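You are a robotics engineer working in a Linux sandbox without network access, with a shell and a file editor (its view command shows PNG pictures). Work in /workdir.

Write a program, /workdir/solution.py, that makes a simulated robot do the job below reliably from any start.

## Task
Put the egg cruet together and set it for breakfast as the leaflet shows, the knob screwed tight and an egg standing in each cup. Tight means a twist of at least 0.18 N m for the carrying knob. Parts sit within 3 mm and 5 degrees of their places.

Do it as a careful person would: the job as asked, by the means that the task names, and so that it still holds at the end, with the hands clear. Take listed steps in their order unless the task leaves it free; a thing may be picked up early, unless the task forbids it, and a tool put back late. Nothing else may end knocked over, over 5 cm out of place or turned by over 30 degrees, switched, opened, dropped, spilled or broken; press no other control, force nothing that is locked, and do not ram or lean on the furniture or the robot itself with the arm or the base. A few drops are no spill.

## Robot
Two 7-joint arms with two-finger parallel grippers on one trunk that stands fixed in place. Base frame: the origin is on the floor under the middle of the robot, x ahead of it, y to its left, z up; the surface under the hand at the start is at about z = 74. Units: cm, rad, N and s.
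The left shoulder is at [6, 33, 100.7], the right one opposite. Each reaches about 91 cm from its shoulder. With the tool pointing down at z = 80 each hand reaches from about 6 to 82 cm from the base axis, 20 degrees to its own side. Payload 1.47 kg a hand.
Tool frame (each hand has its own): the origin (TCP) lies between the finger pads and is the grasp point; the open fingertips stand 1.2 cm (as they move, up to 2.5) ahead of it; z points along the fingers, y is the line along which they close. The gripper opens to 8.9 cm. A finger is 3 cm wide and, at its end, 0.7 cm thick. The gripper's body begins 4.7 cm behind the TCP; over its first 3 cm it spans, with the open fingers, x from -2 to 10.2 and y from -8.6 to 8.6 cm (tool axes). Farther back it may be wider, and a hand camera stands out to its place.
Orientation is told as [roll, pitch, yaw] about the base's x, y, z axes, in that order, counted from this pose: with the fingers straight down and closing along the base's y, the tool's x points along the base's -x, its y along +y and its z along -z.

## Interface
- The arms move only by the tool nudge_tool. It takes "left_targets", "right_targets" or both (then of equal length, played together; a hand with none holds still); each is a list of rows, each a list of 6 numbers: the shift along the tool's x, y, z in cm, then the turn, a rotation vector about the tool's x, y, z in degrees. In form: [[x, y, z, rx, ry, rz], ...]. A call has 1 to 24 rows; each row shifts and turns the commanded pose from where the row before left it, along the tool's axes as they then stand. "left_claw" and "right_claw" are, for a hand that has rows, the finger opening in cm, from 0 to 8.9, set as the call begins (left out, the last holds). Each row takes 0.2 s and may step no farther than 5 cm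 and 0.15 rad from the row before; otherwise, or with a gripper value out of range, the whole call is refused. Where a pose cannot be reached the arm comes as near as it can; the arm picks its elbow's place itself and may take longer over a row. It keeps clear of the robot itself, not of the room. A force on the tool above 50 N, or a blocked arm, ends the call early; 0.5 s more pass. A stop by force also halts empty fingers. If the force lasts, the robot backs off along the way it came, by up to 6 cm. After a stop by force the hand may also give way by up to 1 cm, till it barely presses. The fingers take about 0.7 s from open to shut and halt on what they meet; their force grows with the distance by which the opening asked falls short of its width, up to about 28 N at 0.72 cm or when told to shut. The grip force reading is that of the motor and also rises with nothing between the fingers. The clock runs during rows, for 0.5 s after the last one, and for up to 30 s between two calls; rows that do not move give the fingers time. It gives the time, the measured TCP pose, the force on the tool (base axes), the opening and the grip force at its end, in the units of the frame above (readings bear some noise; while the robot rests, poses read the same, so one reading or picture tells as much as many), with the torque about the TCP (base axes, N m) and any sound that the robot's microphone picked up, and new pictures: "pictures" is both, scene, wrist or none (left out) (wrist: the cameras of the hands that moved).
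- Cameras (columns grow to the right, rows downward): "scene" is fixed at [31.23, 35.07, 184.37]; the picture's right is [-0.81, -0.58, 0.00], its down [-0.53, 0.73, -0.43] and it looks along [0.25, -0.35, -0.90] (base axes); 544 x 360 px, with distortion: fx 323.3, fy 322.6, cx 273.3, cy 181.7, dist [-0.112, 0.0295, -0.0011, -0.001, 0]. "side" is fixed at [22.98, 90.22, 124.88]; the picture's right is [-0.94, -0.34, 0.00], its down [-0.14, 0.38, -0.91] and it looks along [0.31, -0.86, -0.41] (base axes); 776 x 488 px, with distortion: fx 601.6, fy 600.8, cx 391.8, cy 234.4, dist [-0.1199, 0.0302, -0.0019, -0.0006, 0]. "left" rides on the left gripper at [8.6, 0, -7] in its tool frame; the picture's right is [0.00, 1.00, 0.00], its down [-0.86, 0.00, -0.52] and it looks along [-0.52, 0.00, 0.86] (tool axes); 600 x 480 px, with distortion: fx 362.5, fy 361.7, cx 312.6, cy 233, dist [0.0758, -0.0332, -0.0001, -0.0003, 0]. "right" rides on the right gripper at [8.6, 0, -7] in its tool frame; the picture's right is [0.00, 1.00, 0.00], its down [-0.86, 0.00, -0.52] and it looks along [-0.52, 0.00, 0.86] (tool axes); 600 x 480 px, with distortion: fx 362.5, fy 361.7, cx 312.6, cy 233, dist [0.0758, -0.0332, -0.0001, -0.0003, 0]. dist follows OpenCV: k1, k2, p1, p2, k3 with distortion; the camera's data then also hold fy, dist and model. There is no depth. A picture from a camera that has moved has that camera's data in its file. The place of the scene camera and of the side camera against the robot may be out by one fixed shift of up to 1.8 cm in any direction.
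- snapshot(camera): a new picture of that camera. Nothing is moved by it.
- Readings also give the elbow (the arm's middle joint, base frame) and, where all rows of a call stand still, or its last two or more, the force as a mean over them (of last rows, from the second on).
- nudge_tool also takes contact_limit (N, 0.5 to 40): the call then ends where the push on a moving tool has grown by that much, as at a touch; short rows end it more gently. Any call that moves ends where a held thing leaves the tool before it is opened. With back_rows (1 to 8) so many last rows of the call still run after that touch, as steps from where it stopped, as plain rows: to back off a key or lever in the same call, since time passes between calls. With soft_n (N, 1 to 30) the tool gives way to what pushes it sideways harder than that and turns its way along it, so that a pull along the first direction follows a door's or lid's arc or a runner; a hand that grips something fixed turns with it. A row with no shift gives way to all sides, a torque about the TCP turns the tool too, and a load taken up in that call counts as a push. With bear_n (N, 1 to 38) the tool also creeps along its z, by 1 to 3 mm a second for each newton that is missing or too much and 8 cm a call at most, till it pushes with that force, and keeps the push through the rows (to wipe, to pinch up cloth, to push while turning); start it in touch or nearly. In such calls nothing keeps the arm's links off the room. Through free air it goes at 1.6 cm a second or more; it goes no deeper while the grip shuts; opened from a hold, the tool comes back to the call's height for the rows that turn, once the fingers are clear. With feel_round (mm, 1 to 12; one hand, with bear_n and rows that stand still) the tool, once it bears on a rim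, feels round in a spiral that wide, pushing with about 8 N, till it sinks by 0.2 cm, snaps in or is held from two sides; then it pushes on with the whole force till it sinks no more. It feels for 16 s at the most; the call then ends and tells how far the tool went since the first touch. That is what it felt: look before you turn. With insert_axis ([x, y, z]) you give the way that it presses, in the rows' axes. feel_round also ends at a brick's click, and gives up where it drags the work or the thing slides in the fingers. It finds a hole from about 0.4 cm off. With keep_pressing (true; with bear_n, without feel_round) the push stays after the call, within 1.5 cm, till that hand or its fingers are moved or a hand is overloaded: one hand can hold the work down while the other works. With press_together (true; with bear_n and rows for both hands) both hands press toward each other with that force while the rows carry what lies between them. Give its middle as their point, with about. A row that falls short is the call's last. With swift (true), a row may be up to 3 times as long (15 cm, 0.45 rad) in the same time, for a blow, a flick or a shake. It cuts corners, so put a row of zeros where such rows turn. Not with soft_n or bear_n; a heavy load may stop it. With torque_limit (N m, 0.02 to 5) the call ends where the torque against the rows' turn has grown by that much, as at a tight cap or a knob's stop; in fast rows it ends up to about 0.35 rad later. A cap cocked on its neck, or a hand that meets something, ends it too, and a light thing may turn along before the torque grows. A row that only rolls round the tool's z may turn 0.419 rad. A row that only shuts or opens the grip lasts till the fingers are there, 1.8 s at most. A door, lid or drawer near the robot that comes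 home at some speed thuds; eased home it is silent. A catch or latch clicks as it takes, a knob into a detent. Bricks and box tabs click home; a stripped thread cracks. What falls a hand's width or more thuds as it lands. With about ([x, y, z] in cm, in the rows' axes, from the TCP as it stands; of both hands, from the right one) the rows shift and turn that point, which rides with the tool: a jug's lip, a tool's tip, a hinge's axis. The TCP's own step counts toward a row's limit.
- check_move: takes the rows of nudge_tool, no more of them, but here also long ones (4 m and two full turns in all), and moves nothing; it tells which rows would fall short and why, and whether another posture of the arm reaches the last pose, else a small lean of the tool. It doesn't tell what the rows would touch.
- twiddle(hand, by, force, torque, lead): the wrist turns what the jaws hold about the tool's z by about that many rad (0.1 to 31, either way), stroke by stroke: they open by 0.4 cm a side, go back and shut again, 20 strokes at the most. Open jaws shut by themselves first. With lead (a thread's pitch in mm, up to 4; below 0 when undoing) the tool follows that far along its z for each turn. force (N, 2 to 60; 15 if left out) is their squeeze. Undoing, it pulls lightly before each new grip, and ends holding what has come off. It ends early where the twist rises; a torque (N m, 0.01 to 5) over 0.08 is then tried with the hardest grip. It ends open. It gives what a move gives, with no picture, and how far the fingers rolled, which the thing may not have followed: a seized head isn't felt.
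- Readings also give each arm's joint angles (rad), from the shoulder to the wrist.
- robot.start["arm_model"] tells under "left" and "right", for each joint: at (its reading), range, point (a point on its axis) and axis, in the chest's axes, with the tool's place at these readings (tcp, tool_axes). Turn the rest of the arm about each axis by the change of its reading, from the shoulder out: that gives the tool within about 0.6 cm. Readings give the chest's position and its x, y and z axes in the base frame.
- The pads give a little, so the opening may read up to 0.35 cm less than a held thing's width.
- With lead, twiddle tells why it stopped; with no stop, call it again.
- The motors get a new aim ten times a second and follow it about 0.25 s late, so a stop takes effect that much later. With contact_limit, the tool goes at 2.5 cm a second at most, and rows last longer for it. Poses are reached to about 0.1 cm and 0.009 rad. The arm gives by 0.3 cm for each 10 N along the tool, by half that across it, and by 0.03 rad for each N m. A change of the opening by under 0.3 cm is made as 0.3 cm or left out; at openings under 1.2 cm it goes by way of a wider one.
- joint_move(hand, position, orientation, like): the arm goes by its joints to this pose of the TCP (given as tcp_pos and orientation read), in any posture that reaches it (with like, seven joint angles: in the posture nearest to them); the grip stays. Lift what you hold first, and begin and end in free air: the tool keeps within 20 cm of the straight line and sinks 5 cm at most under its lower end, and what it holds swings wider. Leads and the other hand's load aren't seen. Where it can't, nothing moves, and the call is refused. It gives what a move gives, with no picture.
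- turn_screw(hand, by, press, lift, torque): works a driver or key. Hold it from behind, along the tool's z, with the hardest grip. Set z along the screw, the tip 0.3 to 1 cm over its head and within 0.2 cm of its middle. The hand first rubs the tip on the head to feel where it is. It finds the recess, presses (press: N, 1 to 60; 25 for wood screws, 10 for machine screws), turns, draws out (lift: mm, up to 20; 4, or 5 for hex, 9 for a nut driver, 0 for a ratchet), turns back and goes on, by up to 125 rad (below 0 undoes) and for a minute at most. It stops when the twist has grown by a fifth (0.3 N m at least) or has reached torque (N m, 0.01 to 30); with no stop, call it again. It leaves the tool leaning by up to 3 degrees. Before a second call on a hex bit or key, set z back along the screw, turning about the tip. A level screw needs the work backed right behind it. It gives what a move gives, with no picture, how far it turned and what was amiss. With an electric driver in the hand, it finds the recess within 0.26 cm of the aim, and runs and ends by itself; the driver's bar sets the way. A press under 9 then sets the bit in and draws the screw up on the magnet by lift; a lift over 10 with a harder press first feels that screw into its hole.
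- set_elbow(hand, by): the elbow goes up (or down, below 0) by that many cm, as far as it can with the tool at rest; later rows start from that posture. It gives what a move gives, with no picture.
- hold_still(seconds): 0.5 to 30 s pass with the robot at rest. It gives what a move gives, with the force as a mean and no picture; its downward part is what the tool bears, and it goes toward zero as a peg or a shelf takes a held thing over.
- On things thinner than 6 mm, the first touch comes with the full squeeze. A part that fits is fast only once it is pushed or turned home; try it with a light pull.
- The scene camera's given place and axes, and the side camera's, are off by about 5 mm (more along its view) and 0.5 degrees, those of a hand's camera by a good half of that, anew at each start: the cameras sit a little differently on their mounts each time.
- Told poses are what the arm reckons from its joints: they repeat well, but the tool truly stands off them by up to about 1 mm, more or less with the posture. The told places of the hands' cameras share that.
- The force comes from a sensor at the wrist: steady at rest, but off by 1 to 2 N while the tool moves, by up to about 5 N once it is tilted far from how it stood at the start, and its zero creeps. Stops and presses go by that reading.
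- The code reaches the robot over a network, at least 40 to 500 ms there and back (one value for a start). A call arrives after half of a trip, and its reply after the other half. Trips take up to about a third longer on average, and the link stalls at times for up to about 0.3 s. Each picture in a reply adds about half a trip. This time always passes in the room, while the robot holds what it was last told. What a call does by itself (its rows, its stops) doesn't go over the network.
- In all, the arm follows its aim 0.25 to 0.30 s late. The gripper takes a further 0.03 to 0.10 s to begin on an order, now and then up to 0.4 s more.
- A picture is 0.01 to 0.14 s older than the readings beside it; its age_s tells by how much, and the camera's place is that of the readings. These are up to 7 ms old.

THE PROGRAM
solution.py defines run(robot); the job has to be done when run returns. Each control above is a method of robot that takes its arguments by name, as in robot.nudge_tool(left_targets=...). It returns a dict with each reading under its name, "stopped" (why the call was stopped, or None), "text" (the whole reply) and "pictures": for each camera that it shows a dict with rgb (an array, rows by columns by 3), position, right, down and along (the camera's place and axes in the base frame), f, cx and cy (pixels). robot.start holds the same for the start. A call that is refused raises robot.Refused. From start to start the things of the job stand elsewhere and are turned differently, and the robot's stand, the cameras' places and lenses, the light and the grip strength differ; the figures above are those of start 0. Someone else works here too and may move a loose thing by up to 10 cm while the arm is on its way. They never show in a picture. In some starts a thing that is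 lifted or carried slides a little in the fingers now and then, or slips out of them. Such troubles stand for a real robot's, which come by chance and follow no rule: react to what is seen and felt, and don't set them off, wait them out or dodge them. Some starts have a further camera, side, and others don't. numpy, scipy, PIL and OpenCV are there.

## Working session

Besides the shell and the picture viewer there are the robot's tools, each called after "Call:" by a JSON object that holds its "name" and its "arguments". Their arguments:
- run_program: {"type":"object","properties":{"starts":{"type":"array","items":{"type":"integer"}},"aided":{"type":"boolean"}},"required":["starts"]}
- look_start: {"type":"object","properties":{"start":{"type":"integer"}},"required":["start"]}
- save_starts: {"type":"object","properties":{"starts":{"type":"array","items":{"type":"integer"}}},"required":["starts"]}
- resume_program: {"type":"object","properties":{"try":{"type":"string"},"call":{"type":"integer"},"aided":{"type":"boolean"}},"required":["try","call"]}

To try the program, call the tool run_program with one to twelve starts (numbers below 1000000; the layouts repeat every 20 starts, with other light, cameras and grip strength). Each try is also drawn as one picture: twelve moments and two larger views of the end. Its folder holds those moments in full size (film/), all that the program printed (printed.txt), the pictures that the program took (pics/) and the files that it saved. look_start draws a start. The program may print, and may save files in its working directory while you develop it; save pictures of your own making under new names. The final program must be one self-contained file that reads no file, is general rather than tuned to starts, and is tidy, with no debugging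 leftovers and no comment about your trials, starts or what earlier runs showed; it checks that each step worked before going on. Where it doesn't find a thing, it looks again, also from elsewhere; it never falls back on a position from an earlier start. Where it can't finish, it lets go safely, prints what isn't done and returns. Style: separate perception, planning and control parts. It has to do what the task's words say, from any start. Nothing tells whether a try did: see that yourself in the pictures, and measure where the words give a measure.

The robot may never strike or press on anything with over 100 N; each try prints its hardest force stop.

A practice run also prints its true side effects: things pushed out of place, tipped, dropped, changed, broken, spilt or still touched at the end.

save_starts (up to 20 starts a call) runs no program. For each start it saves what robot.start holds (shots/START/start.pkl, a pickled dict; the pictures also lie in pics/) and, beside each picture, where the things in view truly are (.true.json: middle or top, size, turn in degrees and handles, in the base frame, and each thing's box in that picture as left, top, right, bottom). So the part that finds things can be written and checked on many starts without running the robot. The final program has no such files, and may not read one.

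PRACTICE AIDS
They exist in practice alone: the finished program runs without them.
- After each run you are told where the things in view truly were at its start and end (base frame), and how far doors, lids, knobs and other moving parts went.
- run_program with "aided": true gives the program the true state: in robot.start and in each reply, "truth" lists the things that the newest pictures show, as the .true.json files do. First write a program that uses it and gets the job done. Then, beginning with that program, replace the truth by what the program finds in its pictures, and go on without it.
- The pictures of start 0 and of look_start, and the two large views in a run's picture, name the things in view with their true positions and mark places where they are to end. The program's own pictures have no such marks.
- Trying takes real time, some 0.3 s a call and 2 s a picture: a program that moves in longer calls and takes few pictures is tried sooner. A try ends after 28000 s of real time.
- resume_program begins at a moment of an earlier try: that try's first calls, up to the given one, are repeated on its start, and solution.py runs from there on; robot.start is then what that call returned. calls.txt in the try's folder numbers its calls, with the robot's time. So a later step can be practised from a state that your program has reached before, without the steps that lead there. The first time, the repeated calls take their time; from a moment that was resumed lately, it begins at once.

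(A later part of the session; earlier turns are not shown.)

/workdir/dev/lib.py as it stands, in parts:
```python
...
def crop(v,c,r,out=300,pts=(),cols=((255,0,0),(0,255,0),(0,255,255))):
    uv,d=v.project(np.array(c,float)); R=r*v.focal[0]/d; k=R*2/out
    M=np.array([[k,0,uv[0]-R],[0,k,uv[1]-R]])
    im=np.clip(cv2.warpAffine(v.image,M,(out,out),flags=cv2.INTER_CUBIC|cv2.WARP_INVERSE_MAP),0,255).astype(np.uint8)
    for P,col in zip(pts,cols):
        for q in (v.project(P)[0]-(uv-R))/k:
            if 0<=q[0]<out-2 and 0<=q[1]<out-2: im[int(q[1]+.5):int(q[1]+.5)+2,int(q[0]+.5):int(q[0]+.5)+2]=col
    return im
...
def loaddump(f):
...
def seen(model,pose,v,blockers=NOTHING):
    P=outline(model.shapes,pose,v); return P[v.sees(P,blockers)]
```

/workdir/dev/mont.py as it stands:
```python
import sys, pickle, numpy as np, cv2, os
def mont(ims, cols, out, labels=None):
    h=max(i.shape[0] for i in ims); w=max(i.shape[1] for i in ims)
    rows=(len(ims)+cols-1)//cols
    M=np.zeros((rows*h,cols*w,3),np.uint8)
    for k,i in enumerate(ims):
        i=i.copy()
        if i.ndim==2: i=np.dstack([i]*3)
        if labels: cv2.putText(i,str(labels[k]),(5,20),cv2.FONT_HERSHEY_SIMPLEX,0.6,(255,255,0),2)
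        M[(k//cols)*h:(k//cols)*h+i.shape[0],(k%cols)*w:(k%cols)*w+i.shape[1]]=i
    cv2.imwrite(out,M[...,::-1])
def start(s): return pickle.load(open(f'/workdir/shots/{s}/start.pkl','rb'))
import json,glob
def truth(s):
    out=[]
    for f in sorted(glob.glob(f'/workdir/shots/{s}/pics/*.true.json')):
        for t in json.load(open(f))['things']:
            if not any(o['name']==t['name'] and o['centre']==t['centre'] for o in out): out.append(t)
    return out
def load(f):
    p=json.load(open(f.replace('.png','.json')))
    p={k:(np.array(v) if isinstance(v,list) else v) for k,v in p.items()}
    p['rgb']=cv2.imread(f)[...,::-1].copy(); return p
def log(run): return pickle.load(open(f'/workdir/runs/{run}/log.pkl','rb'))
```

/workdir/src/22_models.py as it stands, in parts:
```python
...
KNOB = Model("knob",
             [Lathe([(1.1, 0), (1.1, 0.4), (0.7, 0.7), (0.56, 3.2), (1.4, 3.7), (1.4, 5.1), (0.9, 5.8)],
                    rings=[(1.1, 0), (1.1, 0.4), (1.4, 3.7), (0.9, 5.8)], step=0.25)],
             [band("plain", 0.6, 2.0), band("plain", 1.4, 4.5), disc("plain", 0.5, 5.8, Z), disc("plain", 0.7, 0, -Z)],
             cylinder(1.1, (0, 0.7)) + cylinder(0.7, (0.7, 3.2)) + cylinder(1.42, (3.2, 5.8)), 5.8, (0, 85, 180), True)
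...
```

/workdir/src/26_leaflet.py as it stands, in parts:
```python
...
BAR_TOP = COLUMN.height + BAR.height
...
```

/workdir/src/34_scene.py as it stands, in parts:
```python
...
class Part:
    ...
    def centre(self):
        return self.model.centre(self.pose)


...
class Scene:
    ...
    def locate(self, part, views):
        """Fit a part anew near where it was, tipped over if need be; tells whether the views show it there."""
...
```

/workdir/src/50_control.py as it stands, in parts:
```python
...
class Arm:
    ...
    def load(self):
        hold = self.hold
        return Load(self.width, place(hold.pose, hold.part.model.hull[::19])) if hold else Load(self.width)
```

```bash
cd /workdir; for r in runs/018_start{1,14,19,3,4,6,7} runs/019_start{11,16,17,7} runs/020_* runs/021_*; do echo "$r $(grep -m1 '\] table' $r/log.txt | sed -e 's/  */ /g; s/\[[0-9]* [0-9]* [0-9]*\]//' | cut -c1-60) $(awk '/plan knob/{f=1} /plan cup 1/{f=0} f' $r/log.txt | grep 'locate knob' | tail -1 | sed -e 's/  */ /g; s/\[[0-9]* [0-9]* [0-9]*\]//'| cut -c1-90) | $(grep 'deviation knob' $r/log.txt | tail -1 | sed -e 's/  */ /g; s/\[[0-9]* [0-9]* [0-9]*\]//')"; done | cut -c6-250; sed -n 95,112p src/22_models.py
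```

```text
018_start1  table [65.34 2.61 73.98] [65.34 2.69 74.01] 0.67 1.00  locate knob [63.32 2.61 84.48] t0 h-136 q 0.53 0.96 2.0  |  deviation knob [0.05 0.04 0.04] [-0.05 -0.02 -0. ]
018_start14  table [60.26 2.63 74.06] [60.26 2.77 74.08] 0.70 1.00  locate knob [58.35 2.64 84.35] t0 h159 q 0.66 0.95 1.7  |  deviation knob [0.22 0.49 0.49] [ 0.07 0. -0.21]
018_start19  table [65.5 2.5 74. ] [65.5 2.57 74.02] 0.80 1.00  locate knob [63.54 2.51 84.32] t1 h-138 q 0.63 0.95 2.0  |  deviation knob [0.19 1.04 1.04] [ 0.06 -0.01 -0.18]
018_start3  table [65.46 2.61 74.08] [65.46 2.6 74.1 ] 0.80 1.00  locate knob [63.46 2.62 84.36] t0 h-12 q 0.70 0.95 1.9  |  deviation knob [0.22 0.48 0.48] [-0.03 -0. -0.22]
018_start4  table [65.47 2.48 74.04] [65.47 2.59 74.07] 0.67 1.00  locate knob [63.25 2.52 84.34] t1 h-124 q 0.68 0.97 1.8  |  deviation knob [0.22 0.81 0.81] [ 0.06 -0.01 -0.21]
018_start6  table [65.47 7.48 73.99] [65.47 7.71 74.01] 0.55 1.00  locate knob [63.5 7.47 84.49] t0 h-50 q 0.54 0.99 2.0  |  deviation knob [0.06 0.06 0.06] [ 0.05 -0.01 -0. ]
018_start7  table [60.42 7.43 73.98] [60.42 7.48 74. ] 0.78 1.00  locate knob [58.35 7.39 84.27] t1 h-16 q 0.66 0.95 1.8  |  deviation knob [0.21 0.9 0.9 ] [-0.04 -0.02 -0.21]
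019_start11  table [60.15 7.63 74.24] [60.15 7.35 74.26] 0.74 1.00  locate knob [57.73 7.89 84.54] t1 h-13 q 0.67 0.95 1.8  |  deviation knob [0.21 1. 1. ] [-0.05 -0.02 -0.2 ]
019_start16  table [65.47 2.67 73.97] [65.47 2.69 73.99] 0.77 1.00  locate knob [63.51 2.65 84.46] t0 h-31 q 0.56 1.00 2.0  |  deviation knob [0.04 0.06 0.06] [ 0.02 -0.03 -0. ]
019_start17  table [65.33 7.39 74. ] [65.33 7.49 74.02] 0.76 1.00  locate knob [62.99 7.57 84.5 ] t0 h-30 q 0.56 0.99 2.0  |  deviation knob [0.06 0.04 0.04] [ 0.06 0. -0. ]
019_start7  table [60.42 7.43 74. ] [60.42 7.5 74.02] 0.79 1.00  locate knob [58.38 7.38 84.29] t1 h-28 q 0.66 0.93 1.8  |  deviation knob [0.22 0.76 0.76] [-0.04 -0.02 -0.21]
020_start10  table [60.55 12.55 74.01] [60.55 12.69 74.04] 0.67 1.00  locate knob [58.29 11.94 84.31] t1 h-79 q 0.62 0.96 1.9  |  deviation knob [0.21 0.55 0.55] [-0.04 0.01 -0.2 ]
020_start12  table [65.49 2.63 74. ] [65.49 2.71 74.03] 0.74 1.00  locate knob [63.51 2.62 84.5 ] t0 h-22 q 0.54 1.00 2.0  |  deviation knob [0.05 0.06 0.06] [ 0.04 -0.03 -0. ]
020_start19  table [65.5 2.49 74. ] [65.5 2.55 74.03] 0.76 1.00  locate knob [63.47 2.48 84.28] t0 h38 q 0.65 0.95 1.9  |  deviation knob [0.22 0.36 0.36] [-0.03 -0. -0.22]
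020_start5  table [60.28 -2.43 74.01] [60.28 -2.39 74.03] 0.72 1.00  locate knob [58.31 -2.4 84.37] t1 h-58 q 0.58 0.98 2.0  |  deviation knob [0.15 1.33 1.33] [ 0. 0.02 -0.15]
020_start8  table [60.3 -2.3 74.04] [60.3 -2.27 74.07] 0.75 1.00  locate knob [58.27 -2.23 84.36] t1 h-153 q 0.68 0.95 2.0  |  deviation knob [0.19 0.71 0.71] [ 0.05 -0.02 -0.18]
020_start9  table [60.45 -2.61 74.03] [60.45 -2.57 74.05] 0.63 1.00  locate knob [57.83 -2.8 84.34] t1 h31 q 0.58 0.97 2.0  |  deviation knob [0.21 0.57 0.57] [-0.06 -0.04 -0.19]
021_start12  table [65.51 2.62 74.01] [65.51 2.71 74.04] 0.72 1.00  locate knob [63.52 2.66 84.42] t1 h-134 q 0.62 0.97 2.0  |  deviation knob [0.1 1.2 1.2] [ 0.01 -0.02 -0.1 ]
021_start40  table [65.33 2.48 74. ] [65.33 2.58 74.02] 0.62 1.00  locate knob [63.34 2.55 84.34] t1 h-138 q 0.63 0.96 2.0  |  deviation knob [0.16 1.19 1.19] [ 0.03 -0.02 -0.16]
021_start42  table [60.34 -2.51 74.02] [60.34 -2.44 74.04] 0.73 1.00  locate knob [57.89 -2.7 84.3 ] t1 h52 q 0.64 0.99 1.8  |  deviation knob [0.22 0.65 0.65] [-0.04 -0.01 -0.22]
021_start53  table [60.21 -2.43 74.02] [60.21 -2.18 74.04] 0.50 1.00  locate knob [57.73 -2.61 84.33] t1 h-64 q 0.67 0.94 1.9  |  deviation knob [0.21 1.09 1.09] [ 0.02 0.05 -0.2 ]
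021_start55  table [60.38 -2.52 74. ] [60.38 -2.32 74.02] 0.56 1.00  locate knob [43.29 11.28 85.33] t4 h-146 q 0.52 1.00 2.0  | 
021_start58  table [60.46 -2.43 74.01] [60.46 -2.22 74.03] 0.55 1.00  locate knob [57.99 -2.74 84.34] t1 h-41 q 0.60 0.96 2.0  |  deviation knob [0.18 1.02 1.02] [-0.04 0.05 -0.17]
            [band("plain", 1.45, height) for height in (0.9, 2.2, 3.5)] + [disc("plain", 0.7, 5.6, Z)],
            cylinder(1.45, (0, 5.6)), 5.6, (0, 90), True)
COLUMN = Model("column",
               [Lathe([(1.2, 0), (1.2, 0.5), (1.08, 1.0), (1.08, 3.9), (1.2, 4.4), (1.2, 4.9)],
                      rings=[(1.2, 0), (1.2, 4.9), (0.8, 0), (0.8, 4.9)], step=0.25)],
               [band("tan", 1.1, height) for height in (0.6, 1.8, 3.1, 4.3)]
               + [disc("tan", 1.0, 0, -Z), disc("tan", 1.0, 4.9, Z)],
               cylinder(1.2, (0, 4.9)), 4.9, (0, 90), True, True)
KNOB = Model("knob",
             [Lathe([(1.1, 0), (1.1, 0.4), (0.7, 0.7), (0.56, 3.2), (1.4, 3.7), (1.4, 5.1), (0.9, 5.8)],
                    rings=[(1.1, 0), (1.1, 0.4), (1.4, 3.7), (0.9, 5.8)], step=0.25)],
             [band("plain", 0.6, 2.0), band("plain", 1.4, 4.5), disc("plain", 0.5, 5.8, Z), disc("plain", 0.7, 0, -Z)],
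             cylinder(1.1, (0, 0.7)) + cylinder(0.7, (0.7, 3.2)) + cylinder(1.42, (3.2, 5.8)), 5.8, (0, 85, 180), True)
CUP = Model("cup",
            [Lathe([(1.65, 0), (1.71, 0.76), (1.15, 1.22), (1.15, 1.57), (1.89, 2.3), (2.18, 2.9), (2.3, 3.6),
                    (2.42, 4.42)],
                   rings=[(1.65, 0), (1.71, 0.76), (1.86, 2.31), (2.08, 2.67), (2.28, 3.32), (2.29, 4.46)])],
            [band("blue", 1.71, 0.4), band("blue", 2.0, 2.5, -0.5), band("blue", 2.4, 3.9, -0.1),
```

```bash
cd /workdir; W=170 dev/lg 019_start17 150 200; echo; W=170 dev/lg 021_start40 150 200
```

```text
150 follow knob [-0. 0.03 0.02 -0.03 0. 0.04] [-0.17 0.34 0.17] q 0.62 0.87 still 0.59 was 0.44 
150 aim 
152 lowered [0.05 -0.08 -0.08] [1. 0.3 0.2] 2.85
159 locate knob [48.36 20.77 76.72] t1 h7 q 0.66 1.00 2.0 
159 plan knob ['L:0.0+0.0+0.0(t1>0)']
162 ready [-0.03 0.03 0.] q 0.68 1.00 1.0 opening 5.20
165 held 2.79 [-0.02 -0.01 0.] q 0.58 1.00 0.9 
168 follow knob [0. 0.01 -0.01 -0. -0. -0.01] [-0.14 0.04 -0.] q 0.63 0.86 still 0.62 was 0.64 
168 aim 
168 drift base [-0. -0.02 0.] q 0.93 0.75
170 lowered [0.01 0.04 1.06] [-0.1 0. 0.1] 2.76
171 pushed [0.03 0.03 1.07] [-2. 0.8 5.5]
172 >> 2 : sank | the left : [-0.13, 0.02, -0.4]
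172 felt [-0.09 0.04 0.61] [-1.1 0.4 0.7]
173 lowered [-0.1 0.04 0.61] [0.3 0. 0.2] 2.76
174 pushed [-0.1 0.04 0.61] [-2.2 1.4 6.]
175 >> 2 : sank | the left : [-0.07, 0.02, 0.0]
175 felt [-0.17 0.05 0.61] [4.3 -0.6 -1.6]
178 follow knob [-0.1 0.04 0.17 0.14 -0.01 0.17] [-0.49 -2.36 -0.01] q 0.68 0.86 still 0.34 was 0.64 SLID
178 aim 
178 drift base [-0.32 0.18 0.] q 0.58 0.69
180 lowered [-0.05 0. 0.85] [0.1 0.1 0.] 2.76
181 pushed [-0. -0.03 0.86] [-1.8 1. 5.7]
182 >> 2 : sank | the left : [-0.14, 0.01, -0.41]
182 felt [-0.14 -0.01 0.43] [-0.3 0.1 0.3]
183 >> twiddle None | fingers rolled: 14.992 | strokes: 6
183 twiddled [62.91 7.69 87.93] [0.1 0.2 -0.3] [-0.01 0.02 0.] 4.15
184 >> twiddle None | fingers rolled: 14.992 | strokes: 6
184 twiddled [62.91 7.62 87.78] [0.3 0.2 0.] [-0.02 0.05 0.] 4.19
185 >> twiddle the twist at the wrist rose to the torque asked for | fingers rolled: 7.557 | strokes: 5
185 twiddled [62.85 7.63 87.76] [0.3 0.1 0.2] [-0.01 0.05 0.] 4.25
193 locate knob [62.99 7.57 84.5] t0 h-30 q 0.56 0.99 2.0 
193 drift base [0. -0. -0.] q 0.95 1.44
193 deviation knob [0.06 0.04 0.04] [0.06 0. -0.]
198 locate cup [71.76 45.99 77.03] t0 h-133 q 0.70 0.96 2.0 ERR [-0.04 -0.11 -0.07] tt 0
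198 plan cup 1 ['L:0.0+0.0+1.8(t0>0)']

151 follow knob [-0.04 -0.01 0.06 -0.05 -0.01 0.06] [0.01 0.07 -0.01] q 0.66 0.87 still 0.64 was 0.52 
151 aim 
153 lowered [-0.12 0.04 -0.02] [0.1 0. -0.3] 2.76
160 locate knob [45.26 15.96 76.93] t1 h46 q 0.65 1.00 2.0 
160 plan knob ['L:0.0+0.1+0.0(t1>0)']
163 ready [0.14 0.04 -0.] q 0.60 1.00 1.0 opening 5.20
166 held 2.84 [-0.08 -0.04 0.] q 0.44 1.00 0.9 
169 follow knob [-0.01 0.01 0.01 -0. -0. 0.01] [-0.16 -0.06 -0.] q 0.68 0.87 still 0.68 was 0.64 
169 aim 
169 drift base [0.03 0. -0.] q 0.92 0.73
171 lowered [0.01 -0. 0.59] [0.6 0.2 0.3] 2.84
172 pushed [0.01 -0. 0.59] [-2.1 1.6 5.8]
173 >> 2 : sank | the left : [-0.03, 0.02, 0.0]
173 felt [-0.02 0.02 0.59] [1.7 -0.7 -0.7]
176 follow knob [-0.07 0.06 -0. 0.04 -0.02 0.] [-0.84 -1.08 -0.01] q 0.71 0.86 still 0.52 was 0.64 SLID
176 aim 
176 drift base [-0.27 0.15 -0.] q 0.92 0.68
178 lowered [0.04 0.02 0.59] [0.4 0.2 0.2] 2.84
179 pushed [0.04 0.02 0.59] [-2. 1.5 5.8]
180 >> 2 : sank | the left : [-0.02, 0.03, -0.02]
180 felt [0.02 0.05 0.57] [-0.2 0. 0.7]
183 follow knob [0. -0. 0.01 -0.02 -0. 0.01] [0.01 0.19 -0.] q 0.67 0.86 still 0.67 was 0.71 
183 aim 
183 drift base [-0.08 0.03 -0.] q 0.12 0.69
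185 lowered [0.12 0.03 1.18] [0.4 0.1 -0.6] 2.84
186 pushed [-0. -0.02 1.38] [0.2 -0.1 -0.6]
187 >> nudge_tool None | the left : [-0.19, 0.04, -0.04]
187 felt [0.02 0.07 0.54] [-4.1 -0.7 4.9]
188 >> twiddle None | fingers rolled: 14.992 | strokes: 6
188 twiddled [63.33 2.46 87.69] [0.3 -0.1 0.] [0.01 0.05 0.01] 4.24
189 >> twiddle None | fingers rolled: 14.992 | strokes: 6
189 twiddled [63.36 2.51 87.44] [0.4 0. -0.1] [0. 0.06 0.] 4.12
190 >> twiddle the twist at the wrist rose to the torque asked for | fingers rolled: 7.557 | strokes: 5
190 twiddled [63.33 2.48 87.33] [0.2 0.1 0.] [-0.03 0.04 0.] 4.12
198 locate knob [63.34 2.55 84.34] t1 h-138 q 0.63 0.96 2.0 
198 drift base [0. -0. 0.] q 0.97 1.27
198 deviation knob [0.16 1.19 1.19] [0.03 -0.02 -0.16]
```

```bash
cd /workdir/dev; cat vd.py; sed -n 1,200p lib.py; ls ../runs/021_start40/ | grep -E "d1[5-9][0-9]"; cat ../src/20_shapes.py; sed -n 1,75p ../src/22_models.py
```

```text
exec(open('/workdir/dev/lib.py').read())
import sys
run=glob.glob(f'/workdir/runs/{sys.argv[1]}*')[0]; size=int(sys.argv[2]); ims=[];lab=[]
for n in sys.argv[3:]:
    for f in sorted(glob.glob(f'{run}/d{n}*.pkl')):
        views,sc,part,d=loaddump(f)
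        pose=d['pose']
        if pose is None: sc.parts.append(part); sc.locate(part,views); pose=part.pose
        for v in views:
            pts=[seen(part.model,pose,v)]+([seen(BASE,d['basefit'],v,part.model.solids.at(pose))] if d['basefit'] is not None else [])
            im=crop(v,part.model.centre(pose),max(3.6,part.model.height*0.6,(part.model is BAR)*5),size,pts)
            ims.append(np.clip(im*(200/np.percentile(im,97)),0,255).astype(np.uint8)); lab.append(f.split('/')[-1][1:-4])
mont(ims,max(1,1320//size),'/workdir/tmp/a.png',lab)
import glob as _g, os as _o
for _f in sorted(_g.glob('/workdir/src/*.py')): exec(compile(open(_f).read(),_f,'exec'))
exec(open("/workdir/dev/hook.py").read())
from mont import mont, start, truth, load, log
np.set_printoptions(suppress=True,linewidth=200,precision=3)
def crop(v,c,r,out=300,pts=(),cols=((255,0,0),(0,255,0),(0,255,255))):
    uv,d=v.project(np.array(c,float)); R=r*v.focal[0]/d; k=R*2/out
    M=np.array([[k,0,uv[0]-R],[0,k,uv[1]-R]])
    im=np.clip(cv2.warpAffine(v.image,M,(out,out),flags=cv2.INTER_CUBIC|cv2.WARP_INVERSE_MAP),0,255).astype(np.uint8)
    for P,col in zip(pts,cols):
        for q in (v.project(P)[0]-(uv-R))/k:
            if 0<=q[0]<out-2 and 0<=q[1]<out-2: im[int(q[1]+.5):int(q[1]+.5)+2,int(q[0]+.5):int(q[0]+.5)+2]=col
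    return im
def outline(shapes,pose,v):
    out=[]
    for s in shapes:
        P,T,ok=s.edges(place(inverse(pose),v.eye)[None]); out.append(place(pose,P[0][ok[0]]))
    return np.concatenate(out)
import pickle, glob
def survey(s):
    f=glob.glob(f'/workdir/runs/00[78]_start{s}/survey.pkl')[0]
    d=pickle.load(open(f,'rb')); views=[]
    for o in d['views']:
        v=View(o['pic']); v.pose=o['pose']; v.told=o['told']; v.hand=Solids(*o['hand']); views.append(v)
    sc=Scene.__new__(Scene); sc.filled={}; sc.snags=[]; sc.set_base(d['base']); sc.trays=[]; sc.holders=[]; sc.furniture=NOTHING; sc.parts=[]
    _TRUTH[:]=truth(s%20)
    return views,sc
def plane(v,o,u,w,ur,vr,res,step=1,gain=1):
    us=np.arange(ur[0],ur[1],res); vs=np.arange(vr[1],vr[0],-res)
    W,U=np.meshgrid(vs,us,indexing='ij'); P=np.asarray(o)+U[...,None]*np.asarray(u)+W[...,None]*np.asarray(w)
    im=np.clip(gain*cv2.remap(v.image,v.project(P)[0].astype(np.float32),None,cv2.INTER_CUBIC),0,255).astype(np.uint8)
    for a in np.arange(np.ceil(ur[0]/step)*step,ur[1],step):
        c=int(round((a-ur[0])/res))
        if c<im.shape[1]: im[::6,c]=(0,255,255); cv2.putText(im,'%g'%a,(c+1,im.shape[0]-3),0,0.4,(255,0,0),1)
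    for a in np.arange(np.ceil(vr[0]/step)*step,vr[1],step):
        r=int(round((vr[1]-a)/res))
        if r<im.shape[0]: im[r,::6]=(0,255,255); cv2.putText(im,'%g'%a,(1,r-1),0,0.4,(255,0,0),1)
    return im
MODELS={m.name:m for m in STOCK}
def loaddump(f):
    d=pickle.load(open(f,'rb')); views=[]
    for o in d['views']:
        v=View(o['pic']); v.pose=o['pose']; v.told=o['told']; v.hand=Solids(*o['hand']); views.append(v)
    sc=Scene.__new__(Scene); sc.filled={}; sc.snags=[]; sc.set_base(d['base']); sc.table=d['table']; sc.trays=d['trays']; sc.furniture=Solids(*d['furn'])
    sc.holders=[h.at(sc.trays[-1]) for h in TRAY_HOLDERS]; sc.parts=[Part(MODELS[n],p) for n,p in d['parts']]
    part=d['part'] and Part(MODELS[d['part'][0]],d['part'][1])
    _TRUTH[:]=d['truth']
    return views,sc,part,d
def seen(model,pose,v,blockers=NOTHING):
    P=outline(model.shapes,pose,v); return P[v.sees(P,blockers)]
d151_aim.pkl
d160_inspect.pkl
d163_ready.pkl
d166_held.pkl
d169_aim.pkl
d176_aim.pkl
d183_aim.pkl
d198_inspect.pkl
# ======================================================================================
# Models: what the things look like and the room they take
# ======================================================================================
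# A shape tells, for eyes given in its own frame, the edges that a camera sees there:
# points, tangents and which of them show.


class Lathe:
    """A turned shape: a profile of (radius, height) points and the rings that show on it."""

    def __init__(self, profile, rings=(), step=0.3):
        self.profile = np.array(profile, float)
        samples, normals = [], []
        for start, end in zip(self.profile, self.profile[1:]):
            count = max(1, int(round(np.linalg.norm(end - start) / step)))
            samples += [start + (end - start) * (k + 0.5) / count for k in range(count)]
            normals += [unit([end[1] - start[1], start[0] - end[0]])] * count
        self.samples, self.normals = np.array(samples), np.array(normals)
        circles = [rounded_outline(radius, radius, radius, step) for radius, _ in rings]
        self.ring_points = np.concatenate([np.zeros((0, 3))] + [c[0] + r[1] * Z for c, r in zip(circles, rings)])
        self.ring_tangents = np.cross(Z, np.concatenate([np.zeros((0, 3))] + [c[1] for c in circles]))

    def radius(self, heights):
        return np.interp(heights, self.profile[:, 1], self.profile[:, 0], left=0, right=0)

    def edges(self, eyes):
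        (radius, height), (outward, upward) = np.tile(self.samples.T, 2), np.tile(self.normals.T, 2)
        cosine = (radius - upward * (eyes[:, 2:] - height) / np.maximum(outward, 1e-3)) \
            / np.maximum(np.hypot(eyes[:, :1], eyes[:, 1:2]), 1e-3)
        bearing = np.arctan2(eyes[:, 1:2], eyes[:, :1]) \
            + np.repeat([1, -1], len(self.samples)) * np.arccos(np.clip(cosine, -1, 1))
        radial = np.stack([np.cos(bearing), np.sin(bearing), 0 * bearing], -1)
        points = radial * radius[:, None] + np.outer(height, Z)
        tangents = unit(np.cross(radial * outward[:, None] + np.outer(upward, Z), eyes[:, None] - points))
        repeat = (len(eyes), 1, 1)
        points = np.concatenate([points, np.tile(self.ring_points, repeat)], 1)
        tangents = np.concatenate([tangents, np.tile(self.ring_tangents, repeat)], 1)
        exists = np.concatenate([np.abs(cosine) < 1, np.ones((len(eyes), len(self.ring_points)), bool)], 1)
        return points, tangents, exists & ~self.hides(points, eyes)

    def hides(self, points, eyes):
        steps = np.array([0.1, 0.25, 0.5, 0.8, 1.2, 1.7, 2.3, 3.0, 3.8, 4.7])
        probes = points + steps[:, None, None, None] * unit(eyes[:, None] - points)
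        return (np.hypot(probes[..., 0], probes[..., 1]) < self.radius(probes[..., 2]) - 0.02).any(0)


class Ovoid:
    """A smooth egg shape on the z axis; taper narrows its top, flatness squashes it along x."""

    def __init__(self, radius, bottom, top, taper=0.0, flatness=1.0, count=48):
        latitude = np.linspace(-np.pi / 2, np.pi / 2, 91)
        self.centre = Z * (bottom + top) / 2
        self.radii = radius * np.cos(latitude) * (1 - taper * np.sin(latitude))
        self.heights = (top - bottom) / 2 * np.sin(latitude)
        self.slopes = np.arctan2(-np.gradient(self.radii), np.gradient(self.heights))
        self.scale = np.array([flatness, 1, 1])
        self.bearings = np.linspace(0, 2 * np.pi, count, endpoint=False)[:, None]

    def edges(self, eyes):
        eyes = ((eyes - self.centre) / self.scale)[:, None]
        ahead = unit(eyes)
        across = unit(np.cross(ahead, Z) + 1e-6 * X)
        sideways = np.cos(self.bearings) * across + np.sin(self.bearings) * np.cross(ahead, across)
        normals = sideways
        for _ in range(3):
            slopes = np.arcsin(np.clip(normals[..., 2:], -1, 1))
            points = unit(normals * [1, 1, 0]) * np.interp(slopes, self.slopes, self.radii) \
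                + Z * np.interp(slopes, self.slopes, self.heights)
            lean = (sideways * points).sum(-1) / (ahead * (eyes - points)).sum(-1)
            normals = unit(sideways + lean[..., None] * ahead)
        tangents = unit(np.cross(normals, eyes - points) * self.scale)
        return points * self.scale + self.centre, tangents, np.ones(points.shape[:2], bool)


class Slab:
    """A flat piece between two heights. Outlines are (x, y, half_x, half_y, rounding)."""

    def __init__(self, bottom, top, outlines=(), holes=(), step=0.3):
        pieces = []
        for outline, is_hole in [(o, False) for o in outlines] + [(h, True) for h in holes]:
            points, normals = rounded_outline(*outline[2:], step)
            for height, face in ((top, Z), (bottom, -Z)):
                faces = np.tile(face, (len(points), 1))
                pieces.append((points + [*outline[:2], height], np.cross(Z, normals),
                               faces, faces if is_hole else normals))
        self.points, self.tangents, self.faces, self.walls = map(np.concatenate, zip(*pieces))

    def edges(self, eyes):
        sight = eyes[:, None] - self.points
        shows = ((sight * self.faces).sum(-1) > 0) | ((sight * self.walls).sum(-1) > 0)
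        repeat = (len(eyes), 1, 1)
        return np.tile(self.points, repeat), np.tile(self.tangents, repeat), shows


PAINTS = ("tan", "brown", "yellow", "blue", "white", "dark", "plain")


def band(paint, radius, height, slope=0.0):
    """Spots of paint round a turned shape, as rows of point, normal and paint number."""
    radial = turn(Z, np.arange(0, 360, 30))[:, :3, 0]
    return np.column_stack([radius * radial + height * Z, unit(radial + slope * Z), np.full(12, PAINTS.index(paint))])


def patch(paint, points, normal):
    return np.column_stack([points, np.tile(normal, (len(points), 1)), np.full(len(points), PAINTS.index(paint))])


def disc(paint, radius, height, normal):
    return patch(paint, band(paint, radius, height)[::2, :3], normal)


@dataclass(eq=False)
class Model:
    """A kind of thing. Its z runs from foot to top; rests are the tilts at which it is likely to lie.

    A turned thing looks the same all round its z, a reversible one is the same upside down,
    and one that stands can be left on its foot on a flat top.
    """
    name: str
    shapes: list
    spots: list
    solids: Solids
    height: float = 0.0
    rests: tuple = (0,)
    turned: bool = False
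    reversible: bool = False
    stands: bool = True

    def edges(self, eyes):
        return [np.concatenate(parts, 1) for parts in zip(*(shape.edges(eyes) for shape in self.shapes))]

    def paint(self, eyes):
        """The spots of paint, their paint numbers and, for each eye, which of them face it."""
        spots = np.concatenate(self.spots)
        facing = (unit(eyes[:, None] - spots[:, :3]) * spots[:, 3:6]).sum(-1) > 0.35
        return spots[:, :3], spots[:, 6].astype(int), facing

    @cached_property
    def hull(self):
        """Points all over the surface."""
        return self.edges(100 * unit(lattice((-1, 0.1, 1), (-1, 0.1, 1), (-0.8, 0.1, 0.8))))[0].reshape(-1, 3)

    def centre(self, pose):
        return place(pose, self.height / 2 * Z)

    def lowest(self, pose):
        return place(pose, self.hull)[..., 2].min(-1)

    @cached_property
    def twins(self):
        """The changes of pose that leave it as it is."""
        spins = turn(Z, np.arange(0, 360, 15 if self.turned else 180))
        return products([np.eye(4), shift(z=self.height) @ turn(Y, 180)][:1 + self.reversible], spins)

    @cached_property
    def tumbles(self):
        """Changes of pose that tip it over every way about its middle."""
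        tips = products(turn(Z, np.arange(0, 360, 60 if self.turned else 180)),
                        turn(Y, (35, 70, 105, 145)[:3 if self.reversible else 4]))
        return shift(z=self.height / 2) @ tips @ shift(z=-self.height / 2)

    def aligned(self, pose, like):
        """The pose that means the same as the given one and is most like the other."""
        pose = max(pose @ self.twins, key=lambda twin: (twin[:3, :3] * like[:3, :3]).sum())
        return frame((swing(like[:3, 2], pose[:3, 2]) @ like)[:3, :3], pose[:3, 3]) if self.turned else pose

    def levelled(self, pose):
        """The same pose, for a turned thing with its y level."""
        heading = np.degrees(np.arctan2(pose[1, 2], pose[0, 2]))
```

```bash
cd /workdir/src; cat 32_fit.py 30_view.py
```

```text
@dataclass
class Trace:
    """A model's visible edge points in one view, set against the edges of the picture."""
    points: np.ndarray
    normals: np.ndarray
    gradients: np.ndarray
    offsets: np.ndarray
    lengths: np.ndarray
    sureness: np.ndarray
    in_sight: float

    def jacobian(self, pivot):
        """How the offsets answer to a shift and to a turn about the pivot."""
        return np.hstack([self.gradients, np.cross(self.points - pivot, self.gradients)])


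def trace(model, pose, view, blockers, reach, drift=(0, 0)):
    points, tangents, shows = (part[0] for part in model.edges(place(inverse(pose), view.eye)[None]))
    points, tangents = place(pose, points[shows]), tangents[shows] @ pose[:3, :3].T
    clear = view.sees(points, blockers)
    if clear.sum() < 8:
        return None
    points, tangents = points[clear], tangents[clear]
    pixels, depth = view.project(points)
    along = view.project(points + 0.01 * tangents)[0] - pixels
    normals = unit(along[:, ::-1] * [1, -1])
    gradients = np.column_stack([normals * view.focal, -((pixels - view.centre) * normals).sum(1)])
    offsets, sureness = view.find_edges(pixels + drift, normals, reach)
    lengths = np.minimum(np.linalg.norm(along, axis=1) * depth / (0.01 * view.focal[0]), 1)
    return Trace(points, normals, gradients / depth[:, None] @ view.pose[:3, :3].T,
                 offsets, lengths, sureness, clear.mean())


def robust_step(jacobian, offsets, weights, prior, excess, reach):
    """Least squares that gives up on stray edges; prior is an information matrix, excess the way from its mean."""
    step = np.zeros(jacobian.shape[1])
    for scale in np.geomspace(reach, max(0.3 * reach, 0.9), 5):
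        trust = 0.5 * weights / (1 + ((offsets - jacobian @ step) / scale) ** 2) ** 2
        step = np.linalg.solve(jacobian.T @ (jacobian * trust[:, None]) + prior,
                               jacobian.T @ (trust * offsets) - prior @ excess)
    return step


@dataclass
class Fit:
    """A pose with the share of its outline that lies on edges and of its paint that is right.

    Sight counts the views that had it in sight, each by the share of the outline it could see.
    """
    pose: np.ndarray
    outline: float = 0.0
    paint: float = 0.0
    sight: float = 0.0

    @property
    def quality(self):
        return self.outline * (0.3 + 0.7 * self.paint) * min(1.0, 0.5 + self.sight)


FREE = (1.0, 1.0, 1.0, 0.3, 0.3, 0.3)
LEVEL = (1.0, 1.0, 0.05, 0.002, 0.002, 0.1)
SQUARE = (1.0, 1.0, 0.01, 0.002, 0.002, 0.1)
NUDGED = (0.15, 0.15, 0.005, 5e-4, 5e-4, 3e-3)
SLIDING = (0.3, 0.3, 0.005, 5e-4, 5e-4, 0.03)


def fit(model, pose, views, blockers=NOTHING, spread=FREE, axes=np.eye(3), reaches=(6, 4, 3, 2)):
    """Pull a pose onto the edges in the views; spread says how far it may go, along and about the axes.

    Each view but the last may be a pixel or so off, so the result agrees best with the last one.
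    """
    slack = np.repeat([1.2] * (len(views) - 1) + [0.3], 2)
    prior = np.diag(np.concatenate([np.zeros(6), slack ** -2]))
    basis = np.kron(np.eye(2), axes)
    prior[:6, :6] = basis @ np.diag(np.array(spread) ** -2.0) @ basis.T
    excess = np.zeros(len(prior))
    for reach in reaches:
        pivot = model.centre(pose)
        traces = {k: t for k, view in enumerate(views)
                  if (t := trace(model, pose, view, blockers, reach, excess[6 + 2 * k:8 + 2 * k]))}
        if not traces:
            return Fit(pose)
        jacobian = np.vstack([np.hstack([t.jacobian(pivot), np.kron(np.eye(len(views))[k], t.normals)])
                              for k, t in traces.items()])
        offsets, lengths, sureness = (np.concatenate([getattr(t, name) for t in traces.values()])
                                      for name in ("offsets", "lengths", "sureness"))
        step = robust_step(jacobian, offsets, lengths * sureness, prior, excess, reach)
        excess += step
        pose = moved(pose, step[:6], pivot)
    on_edge = sureness * np.exp(-0.5 * ((offsets - jacobian @ step) / 1.1) ** 2)
    return Fit(pose, np.average(on_edge, weights=lengths), paint_agreement(model, pose, views, blockers),
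               sum(t.in_sight for t in traces.values()))


def paint_agreement(model, pose, views, blockers):
    values = []
    for view in views:
        spots, paints, facing = model.paint(place(inverse(pose), view.eye)[None])
        spots = place(pose, spots)
        shows = facing[0] & view.sees(spots, blockers)
        columns, rows = np.rint(view.project(spots[shows])[0]).clip(0, view.size - 1).astype(int).T
        values += list(view.cues[DIRECTIONS + paints[shows], rows, columns] / 255)
    return np.mean(values) if values else 0.5


def tones(pose, views, blockers):
    """How light the spots on a pot's body are against the pale things round it."""
    values = []
    for view in views:
        spots, _, facing = POT.paint(place(inverse(pose), view.eye)[None])
        spots = place(pose, spots[facing[0] & (spots[:, 2] < 4)])
        pixels = view.project(spots[view.sees(spots, blockers)])[0]
        values += list((view.lookup(view.image, pixels) / view.white).mean(1))
    return values


def spread_picks(weights, count):
    """For each row of weights, so many indices spread evenly over its weight."""
    sums = np.cumsum(weights + 1e-9, axis=1)
    marks = (np.arange(count) + 0.5) / count * sums[:, -1:]
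    return (sums[:, None] < marks[..., None]).sum(2)


def match(model, poses, shifts, view, edge_count=48, paint_count=12):
    """How much the view looks like the model at each pose (rows) moved by each shift (columns)."""
    eyes = place(inverse(poses), view.eye - shifts.mean(0))
    points, tangents, shows = model.edges(eyes)
    lengths = np.linalg.norm(np.cross(tangents, unit(eyes[:, None] - points)), axis=2)
    picks = spread_picks(shows * lengths, edge_count)[..., None]
    points, tangents = np.take_along_axis(points, picks, 1), np.take_along_axis(tangents, picks, 1)
    central = shift(*shifts.mean(0)) @ poses
    along = view.project(place(central, points + 0.01 * tangents))[0] - view.project(place(central, points))[0]
    directions = np.rint(np.arctan2(-along[..., 0], along[..., 1]) * DIRECTIONS / np.pi).astype(int) % DIRECTIONS
    spots, paints, facing = model.paint(eyes)
    picks = spread_picks(facing, paint_count)
    channels = np.concatenate([directions, DIRECTIONS + paints[picks]], 1).astype(np.int32)
    lens = view.pose[:3, :3] @ np.array([[view.focal[0], 0, 0], [0, view.focal[1], 0], [*(view.centre + 0.5), 1]])
    rays = ((place(poses, np.concatenate([points, spots[picks]], 1)) - view.eye) @ lens).astype(np.float32)
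    steps = (shifts @ lens).astype(np.float32)
    depth = np.maximum(rays[..., 2:] + steps[:, 2], 1)
    columns, rows = (((rays[..., k:k + 1] + steps[:, k]) / depth).clip(0, int(view.size[k]) - 1).astype(np.int32)
                     for k in (0, 1))
    values = view.cues.ravel().take((channels[..., None] * int(view.size[1]) + rows) * int(view.size[0]) + columns)
    return values[:, :edge_count].mean(1) / 255 * (0.3 + 0.7 * values[:, edge_count:].mean(1) / 255)


def best_matches(model, poses, shifts, views, count, apart=1.0):
    """The best scores over all views with their poses; each differs from the better ones in place or direction."""
    centres = model.centre(poses).mean(0) + shifts
    total, weight = np.zeros((len(poses), len(shifts))), np.full(len(shifts), 0.15)
    for view in views:
        sees = view.sees(centres) if model.height else np.ones(len(shifts), bool)
        if sees.any():
            total[:, sees] += match(model, poses, shifts[sees], view)
            weight += sees
    scores, found = total / weight, []
    for _ in range(count):
        row, column = np.unravel_index(scores.argmax(), scores.shape)
        if scores[row, column] <= 0:
            break
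        found.append((scores[row, column], shift(*shifts[column]) @ poses[row]))
        alike = angle(poses[:, :3, 2], poses[row, :3, 2]) < 40
        scores[np.ix_(alike, np.linalg.norm(shifts - shifts[column], axis=1) <= apart)] = 0
    return found


def calibrate(views, base):
    """The correction to a hand camera's told mount, and the base's pose, from views of the base."""
    spread = np.concatenate([[1, 1, 0.07, 0.002, 0.002, 0.1], [0.4] * 3, [0.007] * 3, [0.8] * 2 * len(views)])
    excess, mount = np.zeros(len(spread)), np.eye(4)
    sights = [fit(BASE, pose, [view], POST.at(pose), LEVEL[:2] + (0.5,) + LEVEL[3:]) for view in views
              for _, pose in best_matches(BASE, base[None], lattice(span(1.6, 0.1), span(1.6, 0.1)), [view], 1)]
    targets = []
    for view, sight in zip(views, sights):
        found = trace(BASE, sight.pose, view, POST.at(sight.pose), 2) if sight.quality > 0.35 else None
        if found:
            pixels = view.project(found.points)[0] + found.offsets[:, None] * found.normals
            targets.append((view, place(inverse(sight.pose), found.points), pixels, found))
    for reach in (30, 8, 3, 2) if targets else ():
        rows, offsets = [], []
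        for k, (view, local, pixels, found) in enumerate(targets):
            view.pose = view.told @ mount
            camera = -found.jacobian(view.eye) @ np.kron(np.eye(2), view.pose[:3, :3])
            rows.append(np.hstack([found.jacobian(base[:3, 3]), camera, np.kron(np.eye(len(views))[k], found.normals)]))
            miss = pixels - view.project(place(base, local))[0] - excess[12 + 2 * k:14 + 2 * k]
            offsets.append((miss * found.normals).sum(1))
        weights = np.concatenate([found.sureness * found.lengths for *_, found in targets])
        step = robust_step(np.vstack(rows), np.concatenate(offsets), weights, np.diag(spread ** -2), excess, reach)
        excess += step
        base, mount = moved(base, step[:6], base[:3, 3]), mount @ moved(np.eye(4), step[6:12], np.zeros(3))
    return mount, base, len(targets)


# ======================================================================================
# Perception
# ======================================================================================

DIRECTIONS = 8


def ramp(values, low, high):
    return np.clip((values - low) / (high - low), 0, 1)


class View:
    """An undistorted picture, the pose of its camera and what is known to block its sight."""

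    def __init__(self, picture, mount=np.eye(4), offset=np.zeros(3)):
        axes = np.column_stack([picture["right"], picture["down"], picture["along"]])
        self.told = frame(Rotation.from_matrix(axes).as_matrix(), picture["position"] + offset)
        self.pose = self.told @ mount
        self.focal = np.array([picture["f"], picture.get("fy", picture["f"])])
        self.centre = np.array([picture["cx"], picture["cy"]])
        lens = np.array([[self.focal[0], 0, self.centre[0]], [0, self.focal[1], self.centre[1]], [0, 0, 1]])
        raw = np.asarray(picture["rgb"], np.float32)
        self.size = np.array(raw.shape[1::-1])
        maps = cv2.initUndistortRectifyMap(lens, np.array(picture.get("dist", np.zeros(5))), None, lens,
                                           tuple(self.size), cv2.CV_32FC1)
        self.image = cv2.GaussianBlur(cv2.remap(raw, *maps, cv2.INTER_CUBIC, borderMode=cv2.BORDER_REPLICATE),
                                      (0, 0), 0.8)
        self.valid = np.all([(m > 3) & (m < limit - 4) for m, limit in zip(maps, self.size)], 0)
        self.valid[[0, -1]] = self.valid[:, [0, -1]] = False
        self.hand = NOTHING

    @property
    def eye(self):
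        return self.pose[:3, 3]

    def project(self, points):
        """Pixels and depths of world points."""
        local = (points - self.eye) @ self.pose[:3, :3]
        depth = np.maximum(local[..., 2], 1e-3)
        return local[..., :2] / depth[..., None] * self.focal + self.centre, depth

    def pixel_size(self, point):
        return np.linalg.norm(point - self.eye) / self.focal[0]

    def lookup(self, image, pixels):
        columns, rows = np.moveaxis(np.clip(np.rint(pixels), 0, self.size - 1).astype(int), -1, 0)
        return image[rows, columns]

    def sees(self, points, blockers=NOTHING):
        pixels, depth = self.project(points)
        return (depth > 1) & self.lookup(self.valid, pixels) & ~(self.hand + blockers).block(points, self.eye)

    @cached_property
    def grain(self):
        """Per pixel, the direction across the edge as a doubled-angle phasor as long as the contrast."""
        dx, dy = (cv2.Sobel(self.image, cv2.CV_32F, *order, scale=1 / 8) for order in ((1, 0), (0, 1)))
        real, imaginary = (cv2.blur(cv2.transform(part, np.full((1, 3), 1 / 3, np.float32)), (3, 3))
                           for part in (dx * dx - dy * dy, 2 * dx * dy))
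        return ((real + 1j * imaginary) / np.maximum(np.hypot(real, imaginary), 1e-6) ** 0.5).astype(np.complex64)

    @cached_property
    def cues(self):
        """Maps, from 0 to 255, of edges in each direction and of each paint."""
        contrast, bearing = np.abs(self.grain) ** 2, np.angle(self.grain)
        strength = contrast / (contrast + 10)
        edges = [strength * ramp(np.cos(bearing - np.float32(2 * np.pi * k / DIRECTIONS)), 0.45, 0.9)
                 for k in range(DIRECTIONS)]
        edges = [cv2.blur(cv2.dilate(edge, np.ones((3, 3))), (3, 3)) for edge in edges]
        return (255 * np.array(edges + self.paints()) * self.valid).astype(np.uint8)

    @cached_property
    def white(self):
        """The colour that pale grey things have in this picture."""
        sample = self.image[::6, ::6].reshape(-1, 3) + 1
        neutral = sample[sample.max(1) < 1.5 * sample.min(1)]
        return np.median(neutral[neutral.sum(1) >= np.percentile(neutral.sum(1), 70)], axis=0)

    def paints(self):
        red, green, blue = np.moveaxis((self.image + 4) / (self.white + 4), 2, 0)
        warmth, redness, light = np.log(red / blue), np.log(red / green), (red + green + blue) / 3
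        plain = 1 - ramp(np.abs(warmth), 0.3, 0.5)
        maps = {"tan": ramp(warmth, 0.35, 0.6) * ramp(redness, 0.12, 0.22),
                "brown": ramp(warmth, 0.3, 0.55) * ramp(redness, 0.25, 0.4),
                "yellow": ramp(np.log(green / blue), 0.4, 0.7) * (1 - ramp(redness, 0.25, 0.35)),
                "blue": ramp(-warmth, 0.3, 0.6),
                "white": plain * ramp(light, 0.25, 0.5),
                "dark": plain * (1 - ramp(light, 0.5, 0.7)),
                "plain": plain}
        return [maps[name] for name in PAINTS]

    def hints(self, points, paints):
        """Whether there are edges among the points, in several directions, and one of the paints."""
        columns, rows = np.rint(self.project(points)[0]).clip(0, self.size - 1).astype(int).T
        cues = self.cues[:, rows, columns] > 128
        return cues[:DIRECTIONS].any(1).sum() > 3 and cues[DIRECTIONS + paints].any()

    def find_edges(self, pixels, normals, reach):
        """For each pixel, the offset along its normal to the likeliest edge, and how surely it is one."""
        offsets = np.arange(-reach - 1, reach + 1.01, 0.5)
        line = pixels[:, None] + offsets[:, None] * normals[:, None]
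        aside = normals[:, None, ::-1] * [1.5, -1.5]
        profile = sum(cv2.remap(self.image, (line + k * aside).astype(np.float32), None, cv2.INTER_LINEAR,
                                borderMode=cv2.BORDER_REPLICATE) for k in (-1, 0, 1)) / 3
        contrast = np.linalg.norm(profile[:, 2:] - profile[:, :-2], axis=2) / np.sqrt(3)
        before, middle, after = contrast[:, :-2], contrast[:, 1:-1], contrast[:, 2:]
        offsets = offsets[2:-2]
        merit = np.sqrt(middle) * np.exp(-0.7 * (offsets / reach) ** 2) * (middle >= before) * (middle > after)
        rows, best = np.arange(len(pixels)), merit.argmax(1)
        before, middle, after = before[rows, best], middle[rows, best], after[rows, best]
        between = np.clip(0.25 * (before - after) / np.minimum(before - 2 * middle + after, -1e-6), -0.5, 0.5)
        found = offsets[best] + between
        grain = self.lookup(self.grain, pixels + found[:, None] * normals)
        agreement = np.cos(np.angle(grain) - 2 * np.arctan2(normals[:, 1], normals[:, 0]))
        return found, middle ** 2 / (middle ** 2 + 6) * ramp(agreement, 0.3, 0.85) * (merit.max(1) > 0)
```

```bash
cd /workdir/dev; cat > t30.py <<'EOF'
exec(open('/workdir/dev/lib.py').read())
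# knob standing on the table / on the bar: rectified side pictures with a height grid
ims=[];lab=[]
for f in ['021_start40/d160_inspect.pkl','021_start40/d198_inspect.pkl','021_start42/','021_start58/']:
    fs=[f'/workdir/runs/{f}'] if f.endswith('pkl') else []
    if not fs:
        for g in sorted(glob.glob(f'/workdir/runs/{f}d*_inspect.pkl')):
            d=pickle.load(open(g,'rb'))
            if d['part'] and d['part'][0]=='knob': fs.append(g)
        fs=fs[-2:-1]
    for g in fs:
        views,sc,part,d=loaddump(g); sc.parts.append(part); sc.locate(part,views)
        for v in views[:2]:
            p=part.pose.copy(); 
            if p[2,3]>80: p[2,3]=sc.base[2,3]+BAR_TOP
            pts=[seen(KNOB,p,v)]
            im=crop(v,KNOB.centre(p),3.4,440,pts)
            ims.append(np.clip(im*(200/np.percentile(im,97)),0,255).astype(np.uint8)); lab.append(g[-30:-12])
mont(ims[:6],3,'/workdir/tmp/a.png',lab[:6])
EOF
python t30.py 2>&1 | tail -5
```

```text
locate knob [45.26 15.96 76.93] t1 h46 q 0.65 1.00 2.0 
locate knob [63.34  2.55 84.34] t1 h-138 q 0.63 0.96 2.0 
locate knob [40.19 -5.57 76.95] t1 h41 q 0.66 1.00 2.0 
locate knob [39.09 -8.5  76.95] t1 h30 q 0.66 1.00 2.0 
```

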